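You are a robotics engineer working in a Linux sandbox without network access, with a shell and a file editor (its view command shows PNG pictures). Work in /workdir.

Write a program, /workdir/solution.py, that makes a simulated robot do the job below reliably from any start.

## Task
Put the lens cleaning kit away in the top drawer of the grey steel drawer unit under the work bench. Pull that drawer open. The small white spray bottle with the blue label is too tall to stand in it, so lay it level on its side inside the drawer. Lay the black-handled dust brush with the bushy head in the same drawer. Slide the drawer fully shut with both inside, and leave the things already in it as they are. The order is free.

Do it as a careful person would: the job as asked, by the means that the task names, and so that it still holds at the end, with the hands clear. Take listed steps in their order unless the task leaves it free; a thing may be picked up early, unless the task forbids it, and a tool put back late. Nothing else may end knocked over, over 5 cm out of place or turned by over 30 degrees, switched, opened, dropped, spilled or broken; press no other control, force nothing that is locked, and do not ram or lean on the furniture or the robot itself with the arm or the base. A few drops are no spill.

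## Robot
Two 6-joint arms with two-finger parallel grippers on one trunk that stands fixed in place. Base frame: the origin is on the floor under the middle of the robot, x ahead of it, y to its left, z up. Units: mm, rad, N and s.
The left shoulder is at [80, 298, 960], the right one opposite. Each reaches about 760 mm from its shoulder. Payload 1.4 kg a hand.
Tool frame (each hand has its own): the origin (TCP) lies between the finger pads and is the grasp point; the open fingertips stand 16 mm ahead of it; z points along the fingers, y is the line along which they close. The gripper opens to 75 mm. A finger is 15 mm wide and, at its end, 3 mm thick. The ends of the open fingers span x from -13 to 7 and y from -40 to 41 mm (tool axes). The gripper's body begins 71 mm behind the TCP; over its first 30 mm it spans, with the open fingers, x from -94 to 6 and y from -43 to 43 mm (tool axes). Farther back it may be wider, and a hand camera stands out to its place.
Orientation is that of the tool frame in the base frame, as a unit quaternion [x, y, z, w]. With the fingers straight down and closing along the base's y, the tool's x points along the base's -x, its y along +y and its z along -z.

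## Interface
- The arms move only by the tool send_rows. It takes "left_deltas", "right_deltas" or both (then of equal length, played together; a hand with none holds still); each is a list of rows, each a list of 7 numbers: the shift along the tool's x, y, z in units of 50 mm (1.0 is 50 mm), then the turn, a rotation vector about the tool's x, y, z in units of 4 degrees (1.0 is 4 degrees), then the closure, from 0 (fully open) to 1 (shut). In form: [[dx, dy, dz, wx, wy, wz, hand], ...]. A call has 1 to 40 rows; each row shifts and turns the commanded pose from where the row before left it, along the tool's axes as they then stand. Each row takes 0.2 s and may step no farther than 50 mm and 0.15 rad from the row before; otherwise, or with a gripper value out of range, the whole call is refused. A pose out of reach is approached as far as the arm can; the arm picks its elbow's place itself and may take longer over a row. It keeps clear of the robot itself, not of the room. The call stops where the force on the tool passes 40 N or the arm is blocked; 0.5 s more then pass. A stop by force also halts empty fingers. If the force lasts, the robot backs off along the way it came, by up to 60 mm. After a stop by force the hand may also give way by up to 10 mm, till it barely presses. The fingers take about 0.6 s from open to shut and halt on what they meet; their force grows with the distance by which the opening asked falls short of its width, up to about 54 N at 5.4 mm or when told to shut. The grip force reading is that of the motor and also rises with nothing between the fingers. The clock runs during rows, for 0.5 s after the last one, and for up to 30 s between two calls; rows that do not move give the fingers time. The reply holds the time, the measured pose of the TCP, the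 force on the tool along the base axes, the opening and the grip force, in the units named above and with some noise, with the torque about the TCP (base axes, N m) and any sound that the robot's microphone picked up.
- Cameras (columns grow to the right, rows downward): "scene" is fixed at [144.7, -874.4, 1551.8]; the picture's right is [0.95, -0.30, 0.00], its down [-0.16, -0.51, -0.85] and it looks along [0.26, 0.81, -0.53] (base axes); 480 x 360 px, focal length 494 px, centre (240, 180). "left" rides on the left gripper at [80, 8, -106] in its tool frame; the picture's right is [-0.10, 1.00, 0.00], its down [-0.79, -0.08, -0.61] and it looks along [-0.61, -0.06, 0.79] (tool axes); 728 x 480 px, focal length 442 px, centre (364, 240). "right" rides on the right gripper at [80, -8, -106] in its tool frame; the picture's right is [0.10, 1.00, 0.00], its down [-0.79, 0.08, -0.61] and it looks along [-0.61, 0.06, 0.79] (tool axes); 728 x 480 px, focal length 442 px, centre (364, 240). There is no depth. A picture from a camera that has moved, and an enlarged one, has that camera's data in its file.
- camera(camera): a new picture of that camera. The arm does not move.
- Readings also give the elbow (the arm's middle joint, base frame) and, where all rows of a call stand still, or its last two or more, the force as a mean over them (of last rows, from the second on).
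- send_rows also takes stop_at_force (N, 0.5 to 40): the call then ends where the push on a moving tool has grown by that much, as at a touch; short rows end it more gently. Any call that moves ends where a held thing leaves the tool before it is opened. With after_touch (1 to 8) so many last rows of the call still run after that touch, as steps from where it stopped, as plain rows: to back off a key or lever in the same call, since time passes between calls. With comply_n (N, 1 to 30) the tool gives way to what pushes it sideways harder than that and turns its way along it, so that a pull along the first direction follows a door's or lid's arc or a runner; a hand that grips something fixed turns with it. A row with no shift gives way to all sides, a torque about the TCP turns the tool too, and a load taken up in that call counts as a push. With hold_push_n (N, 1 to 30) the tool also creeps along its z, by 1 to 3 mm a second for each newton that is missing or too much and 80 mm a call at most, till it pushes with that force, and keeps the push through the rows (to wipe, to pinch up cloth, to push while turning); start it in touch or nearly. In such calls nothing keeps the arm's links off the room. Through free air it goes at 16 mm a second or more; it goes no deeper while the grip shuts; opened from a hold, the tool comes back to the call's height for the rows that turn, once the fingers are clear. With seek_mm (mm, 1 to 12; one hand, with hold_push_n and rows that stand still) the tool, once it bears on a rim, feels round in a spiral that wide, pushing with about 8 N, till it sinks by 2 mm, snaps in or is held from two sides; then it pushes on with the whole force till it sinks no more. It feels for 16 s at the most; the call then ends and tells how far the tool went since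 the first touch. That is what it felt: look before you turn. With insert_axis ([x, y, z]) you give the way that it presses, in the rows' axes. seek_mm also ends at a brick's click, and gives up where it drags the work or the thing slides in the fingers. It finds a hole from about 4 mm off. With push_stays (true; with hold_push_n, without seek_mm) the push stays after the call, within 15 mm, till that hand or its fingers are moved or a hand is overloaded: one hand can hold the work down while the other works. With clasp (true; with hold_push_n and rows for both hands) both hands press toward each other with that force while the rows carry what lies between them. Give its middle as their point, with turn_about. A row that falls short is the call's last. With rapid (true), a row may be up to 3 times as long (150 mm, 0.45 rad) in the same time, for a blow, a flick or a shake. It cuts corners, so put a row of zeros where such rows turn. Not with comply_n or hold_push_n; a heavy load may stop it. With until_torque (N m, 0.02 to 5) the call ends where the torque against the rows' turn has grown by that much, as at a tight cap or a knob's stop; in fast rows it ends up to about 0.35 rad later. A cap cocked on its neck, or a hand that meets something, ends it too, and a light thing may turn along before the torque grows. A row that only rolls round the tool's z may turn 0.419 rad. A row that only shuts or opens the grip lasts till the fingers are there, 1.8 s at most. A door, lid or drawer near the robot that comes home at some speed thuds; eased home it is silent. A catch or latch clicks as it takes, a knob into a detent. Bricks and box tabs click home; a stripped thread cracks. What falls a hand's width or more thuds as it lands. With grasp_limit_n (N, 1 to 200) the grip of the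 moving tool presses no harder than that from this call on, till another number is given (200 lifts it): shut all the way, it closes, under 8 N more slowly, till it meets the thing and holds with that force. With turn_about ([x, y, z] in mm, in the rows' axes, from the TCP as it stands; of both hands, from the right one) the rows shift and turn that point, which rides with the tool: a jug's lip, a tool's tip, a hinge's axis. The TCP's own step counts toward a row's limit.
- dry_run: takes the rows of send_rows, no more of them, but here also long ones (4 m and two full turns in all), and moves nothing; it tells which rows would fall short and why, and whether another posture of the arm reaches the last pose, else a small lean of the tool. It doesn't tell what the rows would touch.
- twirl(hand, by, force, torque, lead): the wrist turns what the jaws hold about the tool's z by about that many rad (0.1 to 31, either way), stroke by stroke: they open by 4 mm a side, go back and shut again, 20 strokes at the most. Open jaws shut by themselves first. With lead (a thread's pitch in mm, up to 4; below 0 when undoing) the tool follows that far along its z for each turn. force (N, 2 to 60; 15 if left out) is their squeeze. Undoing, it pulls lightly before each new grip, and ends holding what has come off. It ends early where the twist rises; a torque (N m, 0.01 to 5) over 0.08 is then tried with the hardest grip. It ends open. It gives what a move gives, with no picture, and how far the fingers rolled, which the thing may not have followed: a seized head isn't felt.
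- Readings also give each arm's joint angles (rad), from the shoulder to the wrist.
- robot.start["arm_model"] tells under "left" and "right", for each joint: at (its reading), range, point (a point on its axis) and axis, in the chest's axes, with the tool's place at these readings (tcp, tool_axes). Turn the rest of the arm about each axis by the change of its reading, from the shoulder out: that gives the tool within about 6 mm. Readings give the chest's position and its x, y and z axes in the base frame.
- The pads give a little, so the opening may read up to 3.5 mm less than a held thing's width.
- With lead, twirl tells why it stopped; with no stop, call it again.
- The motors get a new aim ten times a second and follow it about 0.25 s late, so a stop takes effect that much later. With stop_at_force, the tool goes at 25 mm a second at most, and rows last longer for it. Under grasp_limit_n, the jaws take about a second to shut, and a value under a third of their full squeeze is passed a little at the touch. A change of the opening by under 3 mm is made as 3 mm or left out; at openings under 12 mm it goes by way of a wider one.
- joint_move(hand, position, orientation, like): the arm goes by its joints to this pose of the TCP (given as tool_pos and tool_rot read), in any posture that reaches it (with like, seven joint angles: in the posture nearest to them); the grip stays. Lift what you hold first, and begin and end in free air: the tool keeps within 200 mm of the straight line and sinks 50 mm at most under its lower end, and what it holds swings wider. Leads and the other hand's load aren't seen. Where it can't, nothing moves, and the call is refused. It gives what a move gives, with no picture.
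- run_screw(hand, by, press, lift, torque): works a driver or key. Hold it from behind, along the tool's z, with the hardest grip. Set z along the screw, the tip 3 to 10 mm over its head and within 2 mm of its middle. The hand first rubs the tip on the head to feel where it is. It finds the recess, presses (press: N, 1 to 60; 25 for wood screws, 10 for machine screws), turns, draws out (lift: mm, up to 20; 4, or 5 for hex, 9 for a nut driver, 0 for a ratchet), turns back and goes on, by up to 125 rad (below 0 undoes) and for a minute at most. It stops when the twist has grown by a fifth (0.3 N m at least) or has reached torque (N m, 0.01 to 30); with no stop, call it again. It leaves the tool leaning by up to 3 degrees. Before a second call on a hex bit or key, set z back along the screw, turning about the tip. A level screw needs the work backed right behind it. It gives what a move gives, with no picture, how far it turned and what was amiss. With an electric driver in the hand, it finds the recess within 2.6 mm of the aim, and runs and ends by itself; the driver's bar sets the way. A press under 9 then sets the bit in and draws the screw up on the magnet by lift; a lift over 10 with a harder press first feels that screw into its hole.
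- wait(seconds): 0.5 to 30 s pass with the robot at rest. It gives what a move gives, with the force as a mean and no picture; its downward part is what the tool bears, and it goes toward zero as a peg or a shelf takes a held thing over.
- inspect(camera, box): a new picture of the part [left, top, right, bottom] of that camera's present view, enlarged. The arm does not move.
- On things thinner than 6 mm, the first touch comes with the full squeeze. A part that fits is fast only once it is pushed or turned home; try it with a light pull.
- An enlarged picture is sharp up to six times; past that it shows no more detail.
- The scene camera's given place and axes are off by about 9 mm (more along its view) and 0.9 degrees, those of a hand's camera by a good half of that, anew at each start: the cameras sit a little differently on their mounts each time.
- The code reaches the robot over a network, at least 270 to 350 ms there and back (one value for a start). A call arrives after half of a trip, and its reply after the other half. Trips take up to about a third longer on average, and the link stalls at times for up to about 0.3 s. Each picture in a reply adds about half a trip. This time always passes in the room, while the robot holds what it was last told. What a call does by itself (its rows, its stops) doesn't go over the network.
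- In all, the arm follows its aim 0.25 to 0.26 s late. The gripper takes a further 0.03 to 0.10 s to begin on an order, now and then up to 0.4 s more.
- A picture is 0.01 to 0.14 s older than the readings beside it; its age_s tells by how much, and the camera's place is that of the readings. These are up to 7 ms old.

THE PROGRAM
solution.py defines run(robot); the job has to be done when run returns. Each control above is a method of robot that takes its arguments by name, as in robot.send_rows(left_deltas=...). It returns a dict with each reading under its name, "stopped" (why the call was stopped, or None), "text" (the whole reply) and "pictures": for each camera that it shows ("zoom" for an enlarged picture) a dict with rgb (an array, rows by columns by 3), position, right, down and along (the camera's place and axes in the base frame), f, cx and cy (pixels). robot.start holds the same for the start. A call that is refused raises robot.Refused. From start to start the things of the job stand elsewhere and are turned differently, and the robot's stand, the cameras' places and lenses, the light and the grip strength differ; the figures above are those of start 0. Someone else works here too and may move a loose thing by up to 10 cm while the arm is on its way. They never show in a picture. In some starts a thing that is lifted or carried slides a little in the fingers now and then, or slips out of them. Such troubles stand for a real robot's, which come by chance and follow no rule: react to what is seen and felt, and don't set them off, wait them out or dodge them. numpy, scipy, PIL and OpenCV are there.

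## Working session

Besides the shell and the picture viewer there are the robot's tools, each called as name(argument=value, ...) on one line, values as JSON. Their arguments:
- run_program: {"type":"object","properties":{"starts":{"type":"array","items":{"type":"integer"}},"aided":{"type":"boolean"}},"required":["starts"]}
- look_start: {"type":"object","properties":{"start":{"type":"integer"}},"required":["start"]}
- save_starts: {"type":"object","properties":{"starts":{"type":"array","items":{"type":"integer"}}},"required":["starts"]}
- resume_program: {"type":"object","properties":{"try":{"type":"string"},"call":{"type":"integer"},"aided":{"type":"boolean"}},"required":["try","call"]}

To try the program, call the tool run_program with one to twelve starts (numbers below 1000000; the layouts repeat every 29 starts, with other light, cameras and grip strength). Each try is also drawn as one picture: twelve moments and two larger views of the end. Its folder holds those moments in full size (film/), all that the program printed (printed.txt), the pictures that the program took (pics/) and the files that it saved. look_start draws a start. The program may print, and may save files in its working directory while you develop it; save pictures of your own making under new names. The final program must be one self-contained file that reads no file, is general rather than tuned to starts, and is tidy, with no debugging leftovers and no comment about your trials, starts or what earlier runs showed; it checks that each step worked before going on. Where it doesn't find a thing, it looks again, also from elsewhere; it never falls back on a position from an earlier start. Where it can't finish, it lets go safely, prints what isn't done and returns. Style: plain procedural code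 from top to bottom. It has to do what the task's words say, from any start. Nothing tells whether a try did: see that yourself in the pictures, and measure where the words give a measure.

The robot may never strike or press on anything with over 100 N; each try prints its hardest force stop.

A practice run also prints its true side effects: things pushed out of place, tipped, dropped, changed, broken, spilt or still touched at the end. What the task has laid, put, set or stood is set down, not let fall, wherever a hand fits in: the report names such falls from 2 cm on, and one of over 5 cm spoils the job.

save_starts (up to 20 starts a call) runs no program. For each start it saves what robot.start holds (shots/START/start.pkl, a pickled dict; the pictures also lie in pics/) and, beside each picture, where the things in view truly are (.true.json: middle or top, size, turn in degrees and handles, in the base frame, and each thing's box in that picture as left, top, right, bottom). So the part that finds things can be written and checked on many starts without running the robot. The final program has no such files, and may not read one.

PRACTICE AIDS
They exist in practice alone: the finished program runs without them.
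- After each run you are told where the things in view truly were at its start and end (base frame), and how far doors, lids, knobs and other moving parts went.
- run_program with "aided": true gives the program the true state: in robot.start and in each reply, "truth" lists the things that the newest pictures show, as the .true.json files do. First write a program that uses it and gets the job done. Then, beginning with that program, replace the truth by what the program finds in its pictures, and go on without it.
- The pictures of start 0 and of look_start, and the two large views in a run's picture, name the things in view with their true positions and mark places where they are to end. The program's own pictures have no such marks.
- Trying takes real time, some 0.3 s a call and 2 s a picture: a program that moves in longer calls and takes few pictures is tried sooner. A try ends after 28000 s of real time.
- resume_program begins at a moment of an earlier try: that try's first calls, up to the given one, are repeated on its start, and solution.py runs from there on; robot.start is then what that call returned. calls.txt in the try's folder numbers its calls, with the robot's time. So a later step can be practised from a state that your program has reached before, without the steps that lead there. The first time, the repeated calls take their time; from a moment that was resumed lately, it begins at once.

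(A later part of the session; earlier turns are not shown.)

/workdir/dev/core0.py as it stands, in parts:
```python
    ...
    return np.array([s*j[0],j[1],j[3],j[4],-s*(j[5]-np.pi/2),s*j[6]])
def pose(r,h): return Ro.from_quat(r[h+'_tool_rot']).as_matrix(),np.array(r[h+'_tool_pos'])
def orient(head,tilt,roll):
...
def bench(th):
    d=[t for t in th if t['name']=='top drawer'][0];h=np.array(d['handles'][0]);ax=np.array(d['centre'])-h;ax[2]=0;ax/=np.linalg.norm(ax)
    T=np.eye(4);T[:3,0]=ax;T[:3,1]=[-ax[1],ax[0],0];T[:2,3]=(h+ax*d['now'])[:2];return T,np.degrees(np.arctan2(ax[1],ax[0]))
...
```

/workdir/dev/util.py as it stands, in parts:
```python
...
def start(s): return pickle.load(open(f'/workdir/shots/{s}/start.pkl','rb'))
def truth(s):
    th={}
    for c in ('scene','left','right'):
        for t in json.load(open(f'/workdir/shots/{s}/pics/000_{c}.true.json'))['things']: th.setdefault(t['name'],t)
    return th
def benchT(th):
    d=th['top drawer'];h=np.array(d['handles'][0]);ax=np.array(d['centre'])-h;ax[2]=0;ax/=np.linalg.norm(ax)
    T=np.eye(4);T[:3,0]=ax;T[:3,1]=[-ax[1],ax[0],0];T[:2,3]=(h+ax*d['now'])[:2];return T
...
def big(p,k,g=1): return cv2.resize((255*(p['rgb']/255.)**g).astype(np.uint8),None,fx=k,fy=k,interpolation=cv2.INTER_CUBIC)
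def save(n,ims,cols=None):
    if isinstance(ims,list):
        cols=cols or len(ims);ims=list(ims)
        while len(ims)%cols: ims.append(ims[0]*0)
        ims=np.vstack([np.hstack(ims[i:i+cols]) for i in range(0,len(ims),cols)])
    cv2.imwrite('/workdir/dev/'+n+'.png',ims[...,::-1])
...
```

```bash
mkdir -p /workdir/src; cd /workdir/src; cat > a_geometry.py <<'E'
"""Put the lens cleaning kit away in the top drawer of the unit under the bench.

Lengths are in mm, angles in rad, poses are 4 x 4 matrices. Everything is planned in the
bench frame: its origin is on the floor under the shut top drawer's handle, x points into
the bench, y to the left and z up. The dict `w` holds what is known of the world.
"""
import cv2
import numpy as np
from numpy.linalg import inv, norm
from scipy.ndimage import map_coordinates
from scipy.optimize import least_squares, minimize
from scipy.spatial.transform import Rotation

DEG = np.pi / 180
HANDS = ("left", "right")
OTHER = {"left": "right", "right": "left"}

# The furniture.
BENCH_TOP, BENCH_UNDER, BENCH_EDGE, BENCH_END = 740, 700, -25, -360
FRONT, HALF_WIDTH = 32, 232.6
GAP_HEIGHTS = (638.3, 531.5, 424.4, 290.4)
LABEL_HEIGHTS = (594.7, 487.2, 379.3, 244.8)
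LABEL_SPAN = (129, 190.7)
HANDLE_HEIGHT = 595
DRAWER_FLOOR, DRAWER_RIM, DRAWER_SIDE, DRAWER_INSIDE = 544, 637, 212, 50

# The robot: the joints' ranges, and spheres (x, y, z, radius) that cover its links.
JOINT_LOW = np.array([-2.58, -1.53, 0.55, -1.53, -1.53, -2.05])
JOINT_HIGH = np.array([2.58, 2.05, 3.0, 1.53, 1.53, 2.05])
FLANGE = np.array([[0, 0, 1, 166.3], [0, 1, 0, 0], [-1, 0, 0, -44], [0, 0, 0, 1]])
UPPER_ARM = [(0, 0, 132, 36), (0, 0, 198, 36), (0, 0, 264, 46)]
FOREARM = [(x, 0, 57, 44) for x in (60, 106, 152, 198, 245)]
WRIST = [(74, 0, 0, 33), (74, 0, 50, 36)]
PALM = ([(x, y, -82, 21) for x in (-14, -46, -78) for y in (-28, 28)]
        + [(-44, 0, -110, 32), (-44, 0, -138, 32), (-85, 0, -105, 16)]
        + [(15, 0, -122, 10), (52, 0, -122, 10), (92, 0, -122, 22)])
FINGER = [(5, 2, 15, -9), (-11, 2, 15, -9), (-2, 5, -12, 4), (-20, 5, -12, 4), (-4, 10, -34, 10),
          (-30, 9, -34, 9), (-8, 14, -58, 15), (-38, 14, -58, 15), (-64, 12, -60, 11), (-86, 10, -65, 10)]


class Trouble(Exception):
    """A step could not be done."""


# ---------------------------------------------------------------- geometry

def frame(x=0, y=0, z=0, yaw=0, pitch=0, roll=0):
    """Poses from a shift and turns about z, y and x. The arguments broadcast."""
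    x, y, z, yaw, pitch, roll = np.broadcast_arrays(x, y, z, yaw, pitch, roll)
    a, b, c, d, e, f = np.cos(yaw), np.sin(yaw), np.cos(pitch), np.sin(pitch), np.cos(roll), np.sin(roll)
    o = np.zeros(x.shape)
    cells = [a * c, a * d * f - b * e, a * d * e + b * f, x, b * c, b * d * f + a * e, b * d * e - a * f, y,
             -d, c * f, c * e, z, o, o, o, o + 1]
    return np.stack(cells, -1).reshape(x.shape + (4, 4))


def nudge(vector):
    """The pose for a rotation vector followed by a shift."""
    pose = np.eye(4)
    pose[:3, :3] = cv2.Rodrigues(np.array(vector[:3], float))[0]
    pose[:3, 3] = vector[3:]
    return pose


def apply(pose, points):
    return np.asarray(points) @ np.swapaxes(pose[..., :3, :3], -1, -2) + pose[..., None, :3, 3]


def grid(*ranges):
    """Every combination of the values, as one flat array for each range."""
    return [axis.ravel() for axis in np.meshgrid(*ranges, indexing="ij")]


def aimed(x, y, z, heading, tilt, roll=0):
    """Tool poses: at tilt 0 the fingers point down, at 90 degrees level along the heading."""
    return frame(x, y, z, heading, np.pi / 2 - tilt, roll) @ frame(pitch=np.pi / 2)


def line(start, end, step=25, turn=0.08):
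    """Poses on the straight way from start to end, without the start."""
    twist = Rotation.from_matrix(start[:3, :3].T @ end[:3, :3]).as_rotvec()
    shift = start[:3, :3].T @ (end[:3, 3] - start[:3, 3])
    count = int(max(norm(shift) / step, norm(twist) / turn)) + 1
    return np.array([start @ nudge(np.r_[twist, shift] * k / count) for k in range(1, count + 1)])


# ---------------------------------------------------------------- the arms

def shoulder(w, hand):
    return w["base"] @ frame(60, 300 if hand == "left" else -300, 960)


def links(w, hand, q):
    """The poses of upper arm, forearm, wrist and tool at the joint angles q."""
    upper = shoulder(w, hand) @ frame(yaw=q[..., 0]) @ frame(20, pitch=q[..., 1])
    fore = upper @ frame(0, 0, 264, pitch=q[..., 2] - np.pi / 2)
    wrist = fore @ frame(245, 0, 60, pitch=q[..., 3])
    return upper, fore, wrist, wrist @ frame(74, yaw=q[..., 4], roll=q[..., 5]) @ FLANGE @ w["skew"][hand]


def joints_for(w, hand, pose):
    """The elbow-up joint angles for tool poses. Out of reach, they leave the joints' range."""
    local = inv(shoulder(w, hand)) @ pose @ inv(FLANGE @ w["skew"][hand])
    swing = np.arctan2(local[..., 1, 3], local[..., 0, 3])
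    local = frame(yaw=-swing) @ local
    yaw = np.arcsin(np.clip(local[..., 1, 0], -1, 1))
    pitch = np.arctan2(-local[..., 2, 0], local[..., 0, 0])
    roll = np.arctan2(-local[..., 1, 2], local[..., 1, 1])
    out = local[..., 0, 3] - 74 * np.cos(pitch) - 20
    up = local[..., 2, 3] + 74 * np.sin(pitch)
    upper, fore = 264, np.hypot(245, 60)
    bend = np.arccos(np.clip((out ** 2 + up ** 2 - upper ** 2 - fore ** 2) / (2 * upper * fore), -1, 1))
    lean = np.pi / 2 - np.arctan2(up, out) - np.arctan2(fore * np.sin(bend), upper + fore * np.cos(bend))
    elbow = bend + np.arctan2(60, 245)
    return np.stack([swing, lean, elbow, pitch - lean - elbow + np.pi / 2, yaw, roll], -1)


def tool_pose(w, hand):
    """Where the tool is now: its reading, corrected by the hand's skew."""
    read = nudge(np.r_[Rotation.from_quat(w["now"][hand + "_tool_rot"]).as_rotvec(), w["now"][hand + "_tool_pos"]])
    return w["base"] @ read @ w["skew"][hand]


def joints_now(w, hand):
    return joints_for(w, hand, tool_pose(w, hand))


def arm_spheres(w, hand, q, gap, load=()):
    """Centres and radii of the spheres over an arm, its fingers at that gap and its load."""
    fingers = [(x, side * (gap / 2 + y), z, r) for x, y, z, r in FINGER for side in (-1, 1)]
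    parts = [np.array(part, float) for part in (UPPER_ARM, FOREARM, WRIST, PALM + fingers + list(load))]
    centres = [apply(pose, part[:, :3]) for pose, part in zip(links(w, hand, q), parts)]
    return np.concatenate(centres, -2), np.concatenate(parts)[:, 3]


# ---------------------------------------------------------------- keeping clear

def block(x, y, z, pose=np.eye(4), radius=0):
    """An obstacle: a box given by three spans in an upright frame, grown by a radius."""
    spans = np.array([x, y, z], float)
    centre = apply(pose, spans.mean(1)[None])[0]
    return np.r_[centre, np.ptp(spans, axis=1) / 2, pose[0, 0], pose[1, 0], radius]


def furniture():
    """The bench and what stands on and under it. Its back part is kept out of."""
    return [block((BENCH_EDGE, 750), (BENCH_END, 1700), (BENCH_UNDER, BENCH_TOP)),
            block((12, 750), (-340, 1700), (650, BENCH_UNDER)),
            block((5, 60), (-340, -280), (0, BENCH_UNDER)),
            block((FRONT, 500), (-HALF_WIDTH, HALF_WIDTH), (0, 650)),
            block((-6, FRONT), (-76, 76), (235, 495)),
            block((250, 750), (BENCH_END, 140), (BENCH_TOP, 776)),
            block((390, 750), (BENCH_END, 140), (BENCH_TOP, 815)),
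            block((225, 420), (565, 800), (BENCH_TOP, 850)),
            block((480, 750), (BENCH_END, 1700), (BENCH_TOP, 1300)),
            block((0, 335), (-14, 14), (775, 1215), frame(563, 335, yaw=208 * DEG)),
            block((295, 325), (0, 48), (785, 900), frame(563, 335, yaw=208 * DEG)),
            block((-2000, 750), (-1200, -900), (0, 2000))]


def drawer_blocks(opening):
    """The walls and the floor of the drawer, as far as it stands out."""
    if opening < 20:
        return []
    length, height = (FRONT - opening, FRONT), (DRAWER_FLOOR - 12, DRAWER_RIM)
    return [block((FRONT - opening, DRAWER_INSIDE - opening), (-HALF_WIDTH, HALF_WIDTH), height),
            block(length, (DRAWER_SIDE, HALF_WIDTH), height),
            block(length, (-HALF_WIDTH, -DRAWER_SIDE), height),
            block(length, (-HALF_WIDTH, HALF_WIDTH), (DRAWER_FLOOR - 12, DRAWER_FLOOR))]


def handle_block(opening):
    return block((-6 - opening, FRONT - opening), (-76, 76), (HANDLE_HEIGHT - 6, HANDLE_HEIGHT + 6))


def trunk_blocks(w):
    return [block((-100, 158), (-428, 428), (796, 860), w["base"]),
            block((0, 0), (0, 0), (0, 760), w["base"], 85),
            block((-120, -60), (-40, 40), (860, 1600), w["base"])]


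def distance(points, blocks):
    """How far each point is from the nearest of the blocks; below zero inside one."""
    x, y, z = np.ascontiguousarray(np.moveaxis(points, -1, 0), np.float32)
    nearest = np.full(x.shape, 999, np.float32)
    for cx, cy, cz, hx, hy, hz, cos, sin, radius in np.array(blocks).tolist():
        dx, dy = x - cx, y - cy
        a, b, c = abs(dx * cos + dy * sin) - hx, abs(dy * cos - dx * sin) - hy, abs(z - cz) - hz
        outside = np.sqrt(np.maximum(a, 0) ** 2 + np.maximum(b, 0) ** 2 + np.maximum(c, 0) ** 2)
        np.minimum(nearest, outside + np.minimum(np.maximum(np.maximum(a, b), c), 0) - radius, out=nearest)
    return nearest


def leeway(w, hand, q, blocks, gap=75, load=()):
    """How much room, in mm, postures have to the blocks, the robot itself and the joints' ends."""
    room = 200 * np.minimum(q - JOINT_LOW, JOINT_HIGH - q).min(-1)
    usable = room > -40
    centres, radii = arm_spheres(w, hand, q[usable], gap, load)
    to_blocks = (distance(centres, blocks + trunk_blocks(w)) - radii).min(-1)
    first = len(UPPER_ARM + FOREARM)
    pivot, elbow = shoulder(w, hand)[:3, 3], centres[:, len(UPPER_ARM) - 1]
    axis = (elbow - pivot)[:, None]
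    offset = centres[:, first:] - pivot
    along = np.clip((offset * axis).sum(-1) / (axis * axis).sum(-1), -0.25, 1)
    to_itself = (norm(offset - along[..., None] * axis, axis=-1) - radii[first:] - 45).min(-1)
    ahead = offset[:, 0, :2] * (frame(yaw=q[usable][:, 0])[:, :2, 0] @ w["base"][:2, :2].T)
    room[usable] = np.min([room[usable], to_blocks, to_itself, ahead.sum(-1) - 80], 0)
    return room
E
cd ../dev; cat > f1.py <<'E'
import sys,time;from util import *
exec(open('/workdir/src/a_geometry.py').read())
def world(s):
    return dict(base=inv(benchT(truth(s))),skew={h:np.eye(4) for h in HANDS},now=start(s))
if __name__=='__main__':
  w=world(0)
  for h in HANDS: q=joints_now(w,h);print(np.round(q,3).tolist(),abs(links(w,h,q)[3]-tool_pose(w,h)).max())
  ds=np.arange(0,341,20);taus=np.arange(-10,91,10);psis=np.arange(-50,51,10)
  for s in range(29):
    w=world(s);t0=time.time();out=[]
    for h in HANDS:
        sg,v,psi,tau=grid([-1,1],[-35,0,35],psis*DEG,taus*DEG)
        S=np.stack([leeway(w,h,joints_for(w,h,frame(-d,v,595,pitch=np.pi/2-tau)@frame(yaw=psi,roll=sg*np.pi/2)@frame(pitch=np.pi/2)),furniture()+drawer_blocks(d),36) for d in ds]).reshape(len(ds),2,3,len(psis),len(taus))
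        from scipy.ndimage import maximum_filter
        res=[]
        for size in((1,1,1,3),(1,1,3,3)):
            b=S[0];B=[b.max()]
            for k in range(1,len(ds)): b=np.minimum(maximum_filter(b,size,mode='nearest'),S[k]);B.append(b.max())
            res.append(ds[np.array(B)>8].max() if B[0]>8 else -1)
        out.append(f'{h} best0 {B[0]:4.0f} maxd {res} anyd {ds[S.max((1,2,3,4))>8].max() if (S>8).any() else -1}')
    print(s,out,round(time.time()-t0,1))
E
python3 f1.py
```

```text
[-0.075, -0.035, 1.865, 1.317, -0.006, -0.075] 1.1368683772161603e-13
[0.847, 0.448, 1.277, 1.407, 0.011, 0.845] 1.2789769243681803e-13
0 ['left best0   23 maxd [np.int64(340), np.int64(340)] anyd 340', 'right best0  -62 maxd [-1, -1] anyd 340'] 0.2
1 ['left best0   23 maxd [np.int64(260), np.int64(260)] anyd 260', 'right best0   23 maxd [np.int64(240), np.int64(260)] anyd 260'] 0.3
2 ['left best0   22 maxd [np.int64(300), np.int64(300)] anyd 300', 'right best0   23 maxd [np.int64(340), np.int64(340)] anyd 340'] 0.2
3 ['left best0   20 maxd [np.int64(340), np.int64(340)] anyd 340', 'right best0   23 maxd [np.int64(340), np.int64(340)] anyd 340'] 0.2
4 ['left best0   23 maxd [np.int64(240), np.int64(240)] anyd 240', 'right best0   23 maxd [np.int64(240), np.int64(240)] anyd 240'] 0.2
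5 ['left best0   23 maxd [np.int64(260), np.int64(260)] anyd 260', 'right best0   23 maxd [np.int64(240), np.int64(260)] anyd 260'] 0.2
6 ['left best0   23 maxd [np.int64(280), np.int64(280)] anyd 280', 'right best0   20 maxd [np.int64(260), np.int64(260)] anyd 260'] 0.2
7 ['left best0   23 maxd [np.int64(280), np.int64(280)] anyd 280', 'right best0   23 maxd [np.int64(340), np.int64(340)] anyd 340'] 0.3
8 ['left best0   23 maxd [np.int64(300), np.int64(300)] anyd 300', 'right best0   20 maxd [np.int64(340), np.int64(340)] anyd 340'] 0.2
9 ['left best0   23 maxd [np.int64(260), np.int64(260)] anyd 260', 'right best0   23 maxd [np.int64(340), np.int64(340)] anyd 340'] 0.2
10 ['left best0   20 maxd [np.int64(240), np.int64(240)] anyd 240', 'right best0   23 maxd [np.int64(340), np.int64(340)] anyd 340'] 0.2
11 ['left best0   23 maxd [np.int64(300), np.int64(300)] anyd 300', 'right best0   20 maxd [np.int64(260), np.int64(280)] anyd 280'] 0.3
12 ['left best0   23 maxd [np.int64(340), np.int64(340)] anyd 340', 'right best0   20 maxd [np.int64(260), np.int64(260)] anyd 260'] 0.2
13 ['left best0   23 maxd [np.int64(340), np.int64(340)] anyd 340', 'right best0   23 maxd [np.int64(280), np.int64(280)] anyd 280'] 0.2
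14 ['left best0   23 maxd [np.int64(240), np.int64(240)] anyd 240', 'right best0   23 maxd [np.int64(340), np.int64(340)] anyd 340'] 0.2
15 ['left best0   20 maxd [np.int64(340), np.int64(340)] anyd 340', 'right best0   23 maxd [np.int64(340), np.int64(340)] anyd 340'] 0.3
16 ['left best0   23 maxd [np.int64(340), np.int64(340)] anyd 340', 'right best0  -62 maxd [-1, -1] anyd 340'] 0.2
17 ['left best0   23 maxd [np.int64(240), np.int64(240)] anyd 240', 'right best0   23 maxd [np.int64(240), np.int64(240)] anyd 240'] 0.2
18 ['left best0   19 maxd [np.int64(340), np.int64(340)] anyd 340', 'right best0   23 maxd [np.int64(340), np.int64(340)] anyd 340'] 0.2
19 ['left best0   23 maxd [np.int64(340), np.int64(340)] anyd 340', 'right best0   19 maxd [np.int64(340), np.int64(340)] anyd 340'] 0.3
20 ['left best0   20 maxd [np.int64(280), np.int64(280)] anyd 280', 'right best0   23 maxd [np.int64(340), np.int64(340)] anyd 340'] 0.2
21 ['left best0   22 maxd [np.int64(320), np.int64(320)] anyd 320', 'right best0   21 maxd [np.int64(340), np.int64(340)] anyd 340'] 0.2
22 ['left best0   23 maxd [np.int64(340), np.int64(340)] anyd 340', 'right best0  -62 maxd [-1, -1] anyd -1'] 0.1
23 ['left best0   20 maxd [np.int64(340), np.int64(340)] anyd 340', 'right best0   20 maxd [np.int64(160), np.int64(160)] anyd 160'] 0.2
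24 ['left best0   20 maxd [np.int64(240), np.int64(240)] anyd 240', 'right best0   23 maxd [np.int64(340), np.int64(340)] anyd 340'] 0.2
25 ['left best0   23 maxd [np.int64(240), np.int64(240)] anyd 240', 'right best0   23 maxd [np.int64(240), np.int64(240)] anyd 240'] 0.2
26 ['left best0   23 maxd [np.int64(220), np.int64(220)] anyd 220', 'right best0   23 maxd [np.int64(220), np.int64(220)] anyd 220'] 0.2
27 ['left best0   18 maxd [np.int64(340), np.int64(340)] anyd 340', 'right best0   23 maxd [np.int64(340), np.int64(340)] anyd 340'] 0.2
28 ['left best0   23 maxd [np.int64(340), np.int64(340)] anyd 340', 'right best0   20 maxd [np.int64(300), np.int64(300)] anyd 300'] 0.2
```

```bash
cd /workdir/dev; cat > t8.py <<'E'
from util import *
ims=[]
for h in('left','right'):
    A=np.array([np.log(start(s)['pictures'][h]['rgb'].astype(np.float32)+8) for s in range(29)])
    m=np.exp(np.median(A,0))-8;p=dict(start(0)['pictures'][h]);p['rgb']=m.astype(np.uint8)
    im=big(p,2,0.6)
    for x in range(0,728,50):
        for y in range(150,480,50): cv2.drawMarker(im,(2*x,2*y),(0,255,0),0,5,1)
    ims.append(im[300:])
save('a',ims,1)
E
python3 t8.py
```

```text
(no output)
```

View /workdir/dev/a.png

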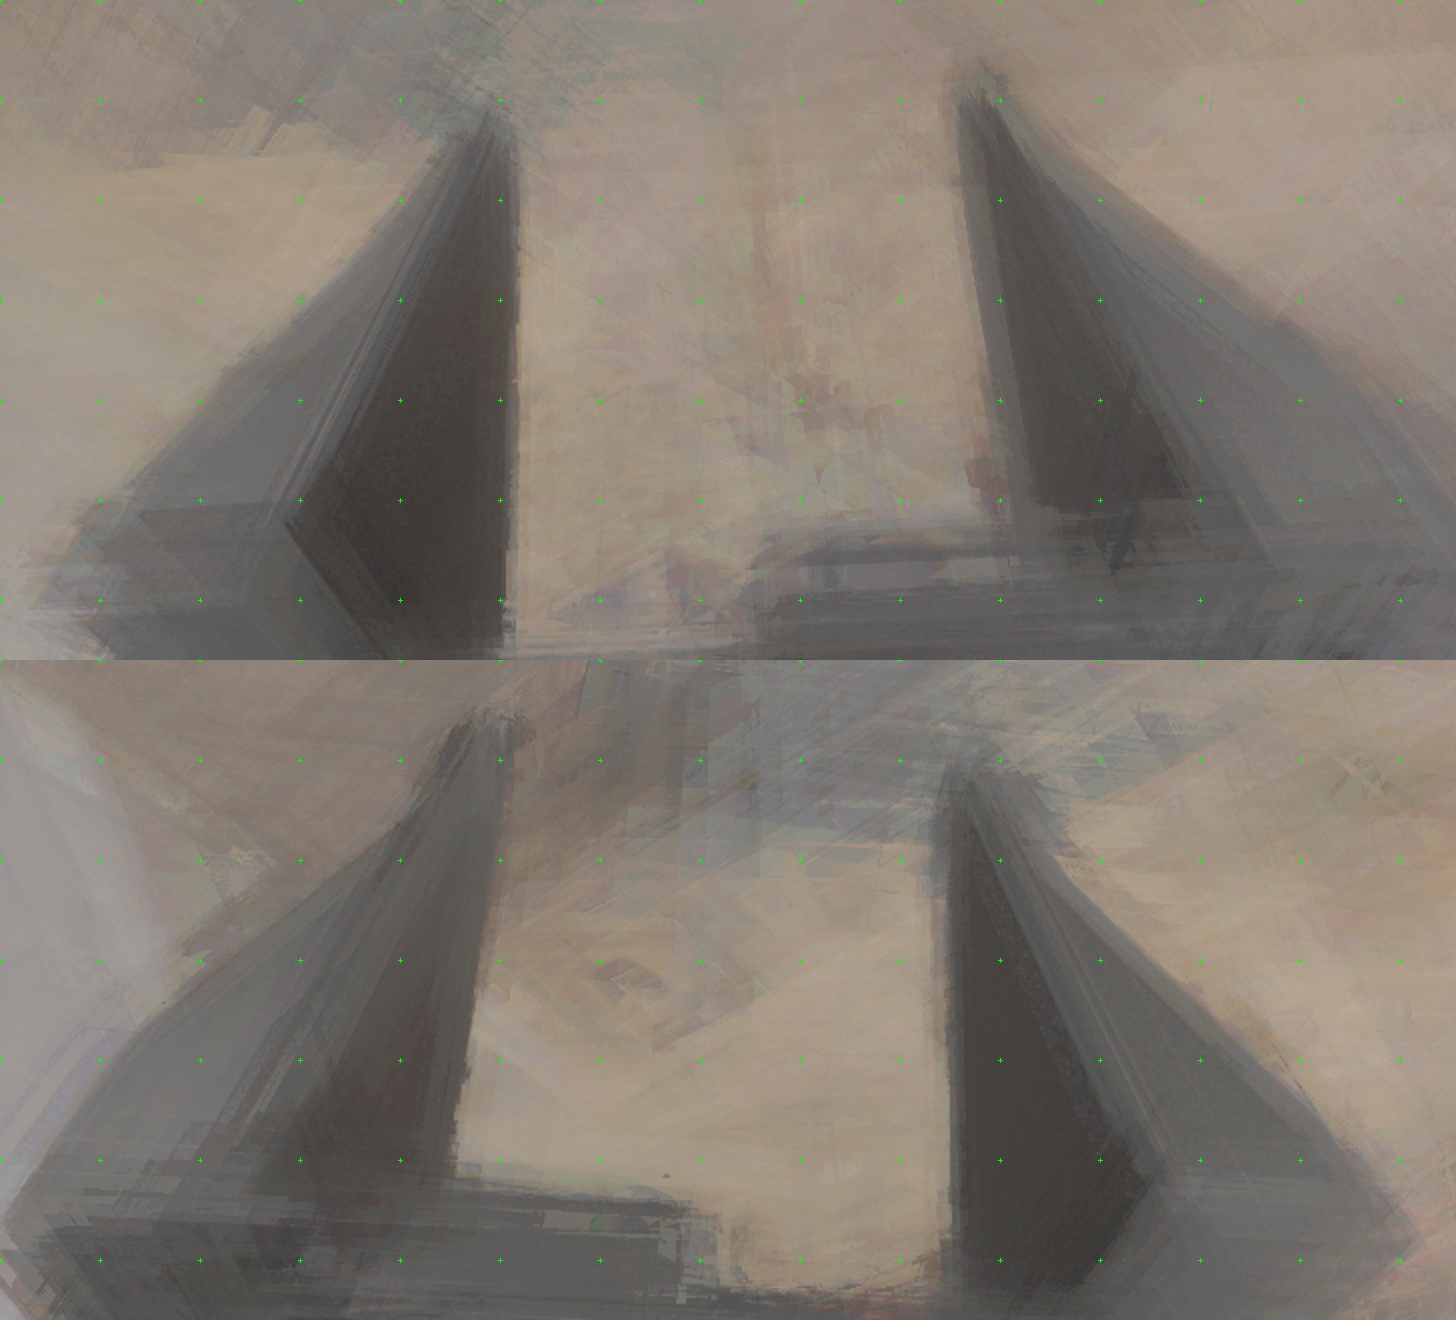

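```bash
cd /workdir/dev; cat > t9.py <<'E'
from util import *
exec(open('/workdir/src/a_geometry.py').read())
def cam_pose(p):
    C=np.eye(4);C[:3,:3]=Rotation.from_matrix(np.stack([p['right'],p['down'],p['along']],1)).as_matrix();C[:3,3]=p['position'];return C
def mount(s,h):
    st=start(s);return inv(nudge(np.r_[Rotation.from_quat(st[h+'_tool_rot']).as_rotvec(),st[h+'_tool_pos']]))@cam_pose(st['pictures'][h])
def pj(C,X): Y=apply(inv(C),X);return Y[...,:2]/Y[...,2:]*441.5+[363.5,239.5]
if __name__=='__main__':
  C=mount(0,'left');np.set_printoptions(precision=3);print(C,mount(0,'right'));np.set_printoptions(precision=1)
  def bp(uv,ax,val):
    r=C[:3,:3]@[(uv[0]-364)/441.5,(uv[1]-240)/441.5,1];return C[:3,3]+r*(val-C[ax,3])/r[ax]
  for uv in[(255,207),(259,240),(258.5,350),(255,450)]:print(bp(uv,1,-37.5))
  for uv in[(479,192),(481,230),(492,325),(502,400)]:print(bp(uv,1,37.5))
  for uv in[(243.5,204),(220,230),(175,280),(120,332),(65,395),(495,189),(530,227),(575,262),(645,312),(700,370)]:print(bp(uv,0,5))
E
python3 t9.py
```

```text
[[  -0.098   -0.786   -0.61    79.438]
 [   0.995   -0.077   -0.06     7.262]
 [  -0.      -0.613    0.79  -106.171]
 [   0.       0.       0.       1.   ]] [[   0.097   -0.787   -0.609   80.528]
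 [   0.995    0.078    0.058   -6.544]
 [   0.002   -0.612    0.791 -106.742]
 [   0.       0.       0.       1.   ]]
[  0.7 -37.5  18.8]
[ -9.2 -37.5  13.2]
[-31.1 -37.5 -16.1]
[-46.1 -37.5 -40.9]
[-0.5 37.5 18.4]
[-11.3  37.5  12. ]
[-32.1  37.5 -11.2]
[-45.8  37.5 -29.3]
[  5.  -39.3  14.3]
[  5.  -43.6   0.7]
[  5.  -50.1 -20.6]
[  5.  -57.5 -37.6]
[  5.  -61.8 -53.9]
[ 5.  40.5 10.8]
[ 5.  45.1 -9.7]
[  5.   51.4 -24.9]
[  5.   59.5 -42. ]
[  5.   62.1 -56.6]
```

```bash
cd /workdir/src; cat > b_edges.py <<'E'


# ---------------------------------------------------------------- pictures and edges

DARK_LINE, BRIGHT_SIDE, GREY_SIDE, WOOD_SIDE = range(4)
FINGER_SHADOW = np.array([(222, 160), (280, 160), (280, 385), (448, 385), (448, 160), (506, 160),
                          (728, 335), (728, 480), (0, 480), (0, 335)])
FINGER_INNER = [(-10.2, 37.5, 12.6), (-31.6, 37.5, -13.6), (-42, 37.5, -29)]
FINGER_OUTER = [(5, 40, 12.5), (5, 44.3, -4.5), (5, 50.8, -22.8), (5, 58.5, -39.8)]


def read_picture(name, picture):
    """A view: the picture, its camera as read, and its log brightness and warmth."""
    camera = np.eye(4)
    axes = np.stack([picture["right"], picture["down"], picture["along"]], 1)
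    camera[:3, :3], camera[:3, 3] = Rotation.from_matrix(axes).as_matrix(), picture["position"]
    colour = np.log(cv2.GaussianBlur(picture["rgb"].astype(np.float32), (0, 0), 0.8) + 8)
    free = np.ones(colour.shape[:2], np.uint8)
    if name in HANDS:
        cv2.fillPoly(free, [FINGER_SHADOW], 0)
    return {"name": name, "read": camera, "f": picture["f"], "centre": np.array([picture["cx"], picture["cy"]]) - 0.5,
            "colour": colour, "light": colour.mean(2), "free": free, "slack": np.zeros(6),
            "warmth": cv2.GaussianBlur(colour[..., 0] - colour[..., 2], (0, 0), 0.7)}


def project(view, camera, points):
    local = (points - camera[..., None, :3, 3]) @ camera[..., :3, :3]
    return view["centre"] + view["f"] * local[..., :2] / np.maximum(local[..., 2:], 1e-3)


def sample(image, pixels):
    """The image's values at the nearest pixels, and zero outside it."""
    x, y = np.moveaxis(np.rint(np.clip(pixels, -1, 9999)).astype(int), -1, 0)
    inside = (x >= 0) & (y >= 0) & (x < image.shape[1]) & (y < image.shape[0])
    values = image[y * inside, x * inside]
    values[~inside] = 0
    return values


def edge(start, end, count, inward, kind):
    """Rows of point, direction, inward direction and kind along a straight edge."""
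    direction = np.subtract(end, start) / norm(np.subtract(end, start))
    return [np.r_[point, direction, inward, kind] for point in np.linspace(start, end, count)]


def label_edges(x, z):
    right, left = LABEL_SPAN
    rows = edge((x, right, z - 6), (x, right, z + 6), 3, (0, 1, 0), BRIGHT_SIDE)
    rows += edge((x, left, z - 6), (x, left, z + 6), 3, (0, -1, 0), BRIGHT_SIDE)
    for side in (-1, 1):
        rows += edge((x, right + 7, z + 12 * side), (x, left - 7, z + 12 * side), 4, (0, 0, -side), BRIGHT_SIDE)
    return rows


def furniture_edges():
    """The bench's edge, and the outline, gaps and labels of the shut drawers."""
    rows = edge((BENCH_EDGE, -340, BENCH_UNDER), (BENCH_EDGE, 500, BENCH_UNDER), 36, (0, 0, 1), WOOD_SIDE)
    for side in (-1, 1):
        rows += edge((FRONT, side * HALF_WIDTH, 100), (FRONT, side * HALF_WIDTH, 620), 14, (0, -side, 0), GREY_SIDE)
        for z in GAP_HEIGHTS:
            rows += edge((FRONT, side * 105, z), (FRONT, side * 225, z), 7, (0, 0, 1), DARK_LINE)
    for z in LABEL_HEIGHTS:
        rows += label_edges(FRONT, z)
    return np.array(rows)


def finger_edges():
    """The outline of the open fingers, in the tool's frame."""
    rows = []
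    for side in (-1, 1):
        for outline, inward in ((FINGER_INNER, side), (FINGER_OUTER, -side)):
            points = np.multiply(outline, (1, side, 1))
            for start, end in zip(points, points[1:]):
                rows += edge(start, end, 7, (0, inward, 0), GREY_SIDE)[:-1]
    return np.array(rows)


def in_sight(view, camera, points):
    """Which points of the furniture are in the picture, and hidden by neither robot nor bench."""
    eye = camera[..., None, :3, 3]
    share = (BENCH_EDGE - eye[..., 0]) / (points[..., 0] - eye[..., 0] + 1e-6)
    at_edge = eye[..., 2] + share * (points[..., 2] - eye[..., 2])
    hidden = (points[..., 0] > BENCH_EDGE) & ((share < 0) | (at_edge > BENCH_UNDER - 5))
    return (sample(view["free"], project(view, camera, points)) > 0) & ~hidden


def edge_profiles(view, camera, edges, reach):
    """For each edge point: its pixel, its normal, and how like that edge the picture is along the normal."""
    points = edges[:, :3]
    pixels = project(view, camera, points)
    along = project(view, camera, points + edges[:, 3:6]) - pixels
    along /= norm(along, axis=1, keepdims=True) + 1e-9
    normal = along[:, ::-1] * (-1, 1)
    normal *= np.sign(((project(view, camera, points + edges[:, 6:9]) - pixels) * normal).sum(1, keepdims=True))
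    steps = np.arange(-reach - 3, reach + 3.1, 0.5)
    patch = (pixels[:, None, None] + steps[:, None, None] * normal[:, None, None]
             + np.arange(-2, 3)[:, None] * along[:, None, None])
    light, warmth = (map_coordinates(view[key], [patch[..., 1], patch[..., 0]], order=1, mode="nearest").mean(2)
                     for key in ("light", "warmth"))
    brighter, warmer = light[:, 8:-4] - light[:, 4:-8], warmth[:, 8:-4] - warmth[:, 4:-8]
    darker = np.minimum(light[:, :-12], light[:, 12:]) - light[:, 6:-6]
    likeness = np.stack([4 * darker, 2 * brighter, 1.5 * abs(brighter) - 4 * warmer, brighter + 2 * warmer])
    return pixels, normal, likeness[edges[:, 9].astype(int), np.arange(len(edges))]


def edge_peaks(pixels, normal, likeness):
    """Where on its normal each edge is likest, and whether it shows there at all."""
    rows, best = np.arange(len(likeness)), np.clip(likeness.argmax(1), 1, likeness.shape[1] - 2)
    before, peak, after = (likeness[rows, best + k] for k in (-1, 0, 1))
    between = np.clip((before - after) / (2 * np.minimum(before - 2 * peak + after, -1e-6)), -1, 1)
    offset = (best + between - likeness.shape[1] // 2) / 2
    return pixels + offset[:, None] * normal, peak > 0.2


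def search_edges(view, camera_at, edges, profiles, spread, rng, start=0):
    """The correction, within about that spread of zero, that lays the edges best on their profiles."""
    pixels, normal, likeness = profiles
    centre = start + np.zeros(len(spread))
    slopes = np.array([((project(view, camera_at(centre + step), edges[:, :3]) - pixels) * normal).sum(1)
                       for step in np.diag(spread) / 20]) * 20
    likeness = np.pad(np.clip(likeness, 0, 0.8), ((0, 0), (1, 1))).astype(np.float32)
    reach = (likeness.shape[1] - 1) / 4
    origin = centre / spread
    tries = origin + rng.normal(size=(6000, len(spread))) * min(1.0, reach / 1.5 / norm(slopes, axis=0).mean())
    for blur in np.geomspace(reach / 5, max(reach / 30, 0.6), 6):
        width = int(blur * 2) * 2 + 1
        smooth = cv2.GaussianBlur(cv2.dilate(likeness, np.ones((1, width), np.uint8)), (0, 0), blur, sigmaY=0.01)
        index = np.clip(np.rint(2 * ((tries - origin) @ slopes + reach)), 0, likeness.shape[1] - 1).astype(int)
        score = smooth[np.arange(len(edges)), index].sum(1) - 0.3 * (tries ** 2).sum(1)
        best = tries[np.argsort(-score)[:80]]
        scatter = rng.multivariate_normal(0 * origin, np.cov(best.T), 3000)
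        tries = np.concatenate([best, best[rng.integers(80, size=3000)] + 0.5 * scatter])
    return best[0] * spread


def robust(misses):
    return np.sign(misses) * np.sqrt(np.log1p(misses ** 2))


def fit_mount(views, mount, rng):
    """The true place of a hand camera on its gripper, from the open fingers in its views."""
    edges, spread = finger_edges(), np.array([0.006] * 3 + [3.5] * 3)
    change = np.zeros(6)
    for reach in (45, 12, 3):
        each = [edge_profiles(view, mount @ nudge(change), edges, reach) for view in views]
        profiles = each[0][0], each[0][1], np.mean([np.minimum(one[2], 1.5) for one in each], 0)
        if reach > 3:
            change = search_edges(views[0], lambda c: mount @ nudge(c), edges, profiles, spread, rng, change)
    seen, shows = edge_peaks(*profiles)

    def misses(c):
        return ((project(views[0], mount @ nudge(c), edges[:, :3]) - seen) * profiles[1]).sum(1)[shows]

    change = least_squares(lambda c: np.r_[robust(misses(c)), c / spread], change, x_scale=spread).x
    return mount @ nudge(change) if (abs(misses(change)) < 2).sum() > 0.6 * len(edges) else mount
E
cd ../dev; cat > t10.py <<'E'
from t9 import *
exec(open('/workdir/src/b_edges.py').read())
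rng=np.random.default_rng(0);spread=np.array([0.006]*3+[3.5]*3)
V=[(s,h,read_picture(h,start(s)['pictures'][h]),mount(0,h)) for s in range(29) for h in HANDS]
for it in range(4):
    obs=[];E=finger_edges()
    for s,h,v,m in V:
        C=fit_mount([v],m,rng)
        if C is m: continue
        pr=edge_profiles(v,C,E,4);seen,sh=edge_peaks(*pr);d=inv(m)@C
        obs.append((v,m,np.r_[Rotation.from_matrix(d[:3,:3]).as_rotvec(),d[:3,3]],seen,sh,pr[1],s,h))
    def setm(p):
        global FINGER_INNER,FINGER_OUTER
        FINGER_INNER=[(p[0],37.5,12.6),(p[1],37.5,-13.6),(p[2],37.5,-29)];FINGER_OUTER=[(p[7],p[3],12.5),(p[7],p[4],-4.5),(p[7],p[5],-22.8),(p[7],p[6],-39.8)];return finger_edges()
    p=np.array([x[0] for x in FINGER_INNER]+[x[1] for x in FINGER_OUTER]+[FINGER_OUTER[0][0]],float);xs=[o[2] for o in obs]
    for gn in range(6):
        Ps=[setm(p+d)[:,:3] for d in np.vstack([0*p,np.eye(len(p))*.05])];H=np.eye(len(p))/25;g=np.zeros(len(p));back=[]
        for (v,m,_,seen,sh,n,s,h),x in zip(obs,xs):
            f=lambda x,P:np.r_[((project(v,m@nudge(x),P)-seen)*n).sum(1)[sh],x/spread]
            e=f(x,Ps[0]);w=np.sqrt(1/(1+e**2));w[-6:]=1
            Jx=np.stack([(f(x+d,Ps[0])-e)/d.sum() for d in np.diag(spread/100)],1)*w[:,None];Jm=np.stack([(f(x,P)-e)/.05 for P in Ps[1:]],1)*w[:,None];e=e*w
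            A=inv(Jx.T@Jx);B=Jx.T@Jm;H+=Jm.T@Jm-B.T@A@B;g+=Jm.T@e-B.T@A@Jx.T@e;back.append((A,B,Jx.T@e))
        dm=-np.linalg.solve(H,g);p+=dm
        for x,(A,B,b) in zip(xs,back): x-=A@(b+B@dm)
    setm(p);X=np.array(xs)*np.r_[[1/DEG]*3,1,1,1];L=np.array([o[7]=='left' for o in obs]);print(len(obs),p,'L',X[L].mean(0),'R',X[~L].mean(0),'sd',X.std(0))
ims=[]
for o,x in list(zip(obs,xs))[:4]:
    im=big(start(o[6])['pictures'][o[7]],1,.6)
    for q in project(o[0],o[1]@nudge(x),finger_edges()[:,:3]): cv2.circle(im,tuple(np.rint(q).astype(int).tolist()),1,(0,255,0),-1)
    ims.append(im[150:400])
save('a',ims,2);print(X[:12]);print([(s,h) for s,h,v,m in V if not any(o[0] is v for o in obs)])
E
python3 t10.py
```

```text
58 [-10.2 -28.3 -38.2  39.8  42.2  48.8  56.    7.7] L [ 0.1 -0.1  0.   0.3 -2.9  2.3] R [ 0.   0.1  0.  -1.5 -1.3  2.9] sd [0.2 0.2 0.3 2.8 2.9 5.1]
58 [-10.2 -28.5 -38.2  40.3  43.   49.2  56.7   7.3] L [ 0.1 -0.1  0.   0.4 -2.9  2.3] R [ 0.   0.1  0.  -1.5 -1.3  2.9] sd [0.2 0.2 0.3 2.8 2.9 5.1]
58 [ -9.8 -28.1 -37.8  40.2  42.8  48.9  56.4   7.3] L [ 0.1 -0.1  0.   0.3 -2.6  1.8] R [ 0.   0.1  0.  -1.5 -1.   2.5] sd [0.2 0.2 0.3 2.8 2.9 5.1]
58 [ -9.5 -27.8 -37.5  40.1  42.7  48.7  56.2   7.4] L [ 0.1 -0.1  0.   0.3 -2.3  1.5] R [ 0.   0.   0.  -1.5 -0.7  2.1] sd [0.2 0.2 0.3 2.8 2.9 5.1]
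[[ 0.3  0.1 -0.2  0.8 -6.7  0.7]
 [-0.2 -0.  -0.2 -3.6 -1.2  3.1]
 [-0.  -0.1  0.2 -3.2 -6.2  4.3]
 [-0.2  0.2  0.4 -2.2 -2.6  5.8]
 [ 0.2 -0.2 -0.3  0.3  0.4 -1.4]
 [ 0.2  0.1  0.1  2.8  0.7  6.5]
 [ 0.1 -0.   0.1  3.9 -6.6  0.9]
 [-0.  -0.2 -0.3 -3.9  2.3  1.5]
 [ 0.2 -0.1 -0.1  1.1 -0.3  0.9]
 [ 0.1  0.1 -0.2 -2.5 -6.   0.4]
 [ 0.1 -0.1 -0.1  2.3  0.8 -2.2]
 [-0.1 -0.2 -0.3 -3.6 -4.3 -9.2]]
[]
```

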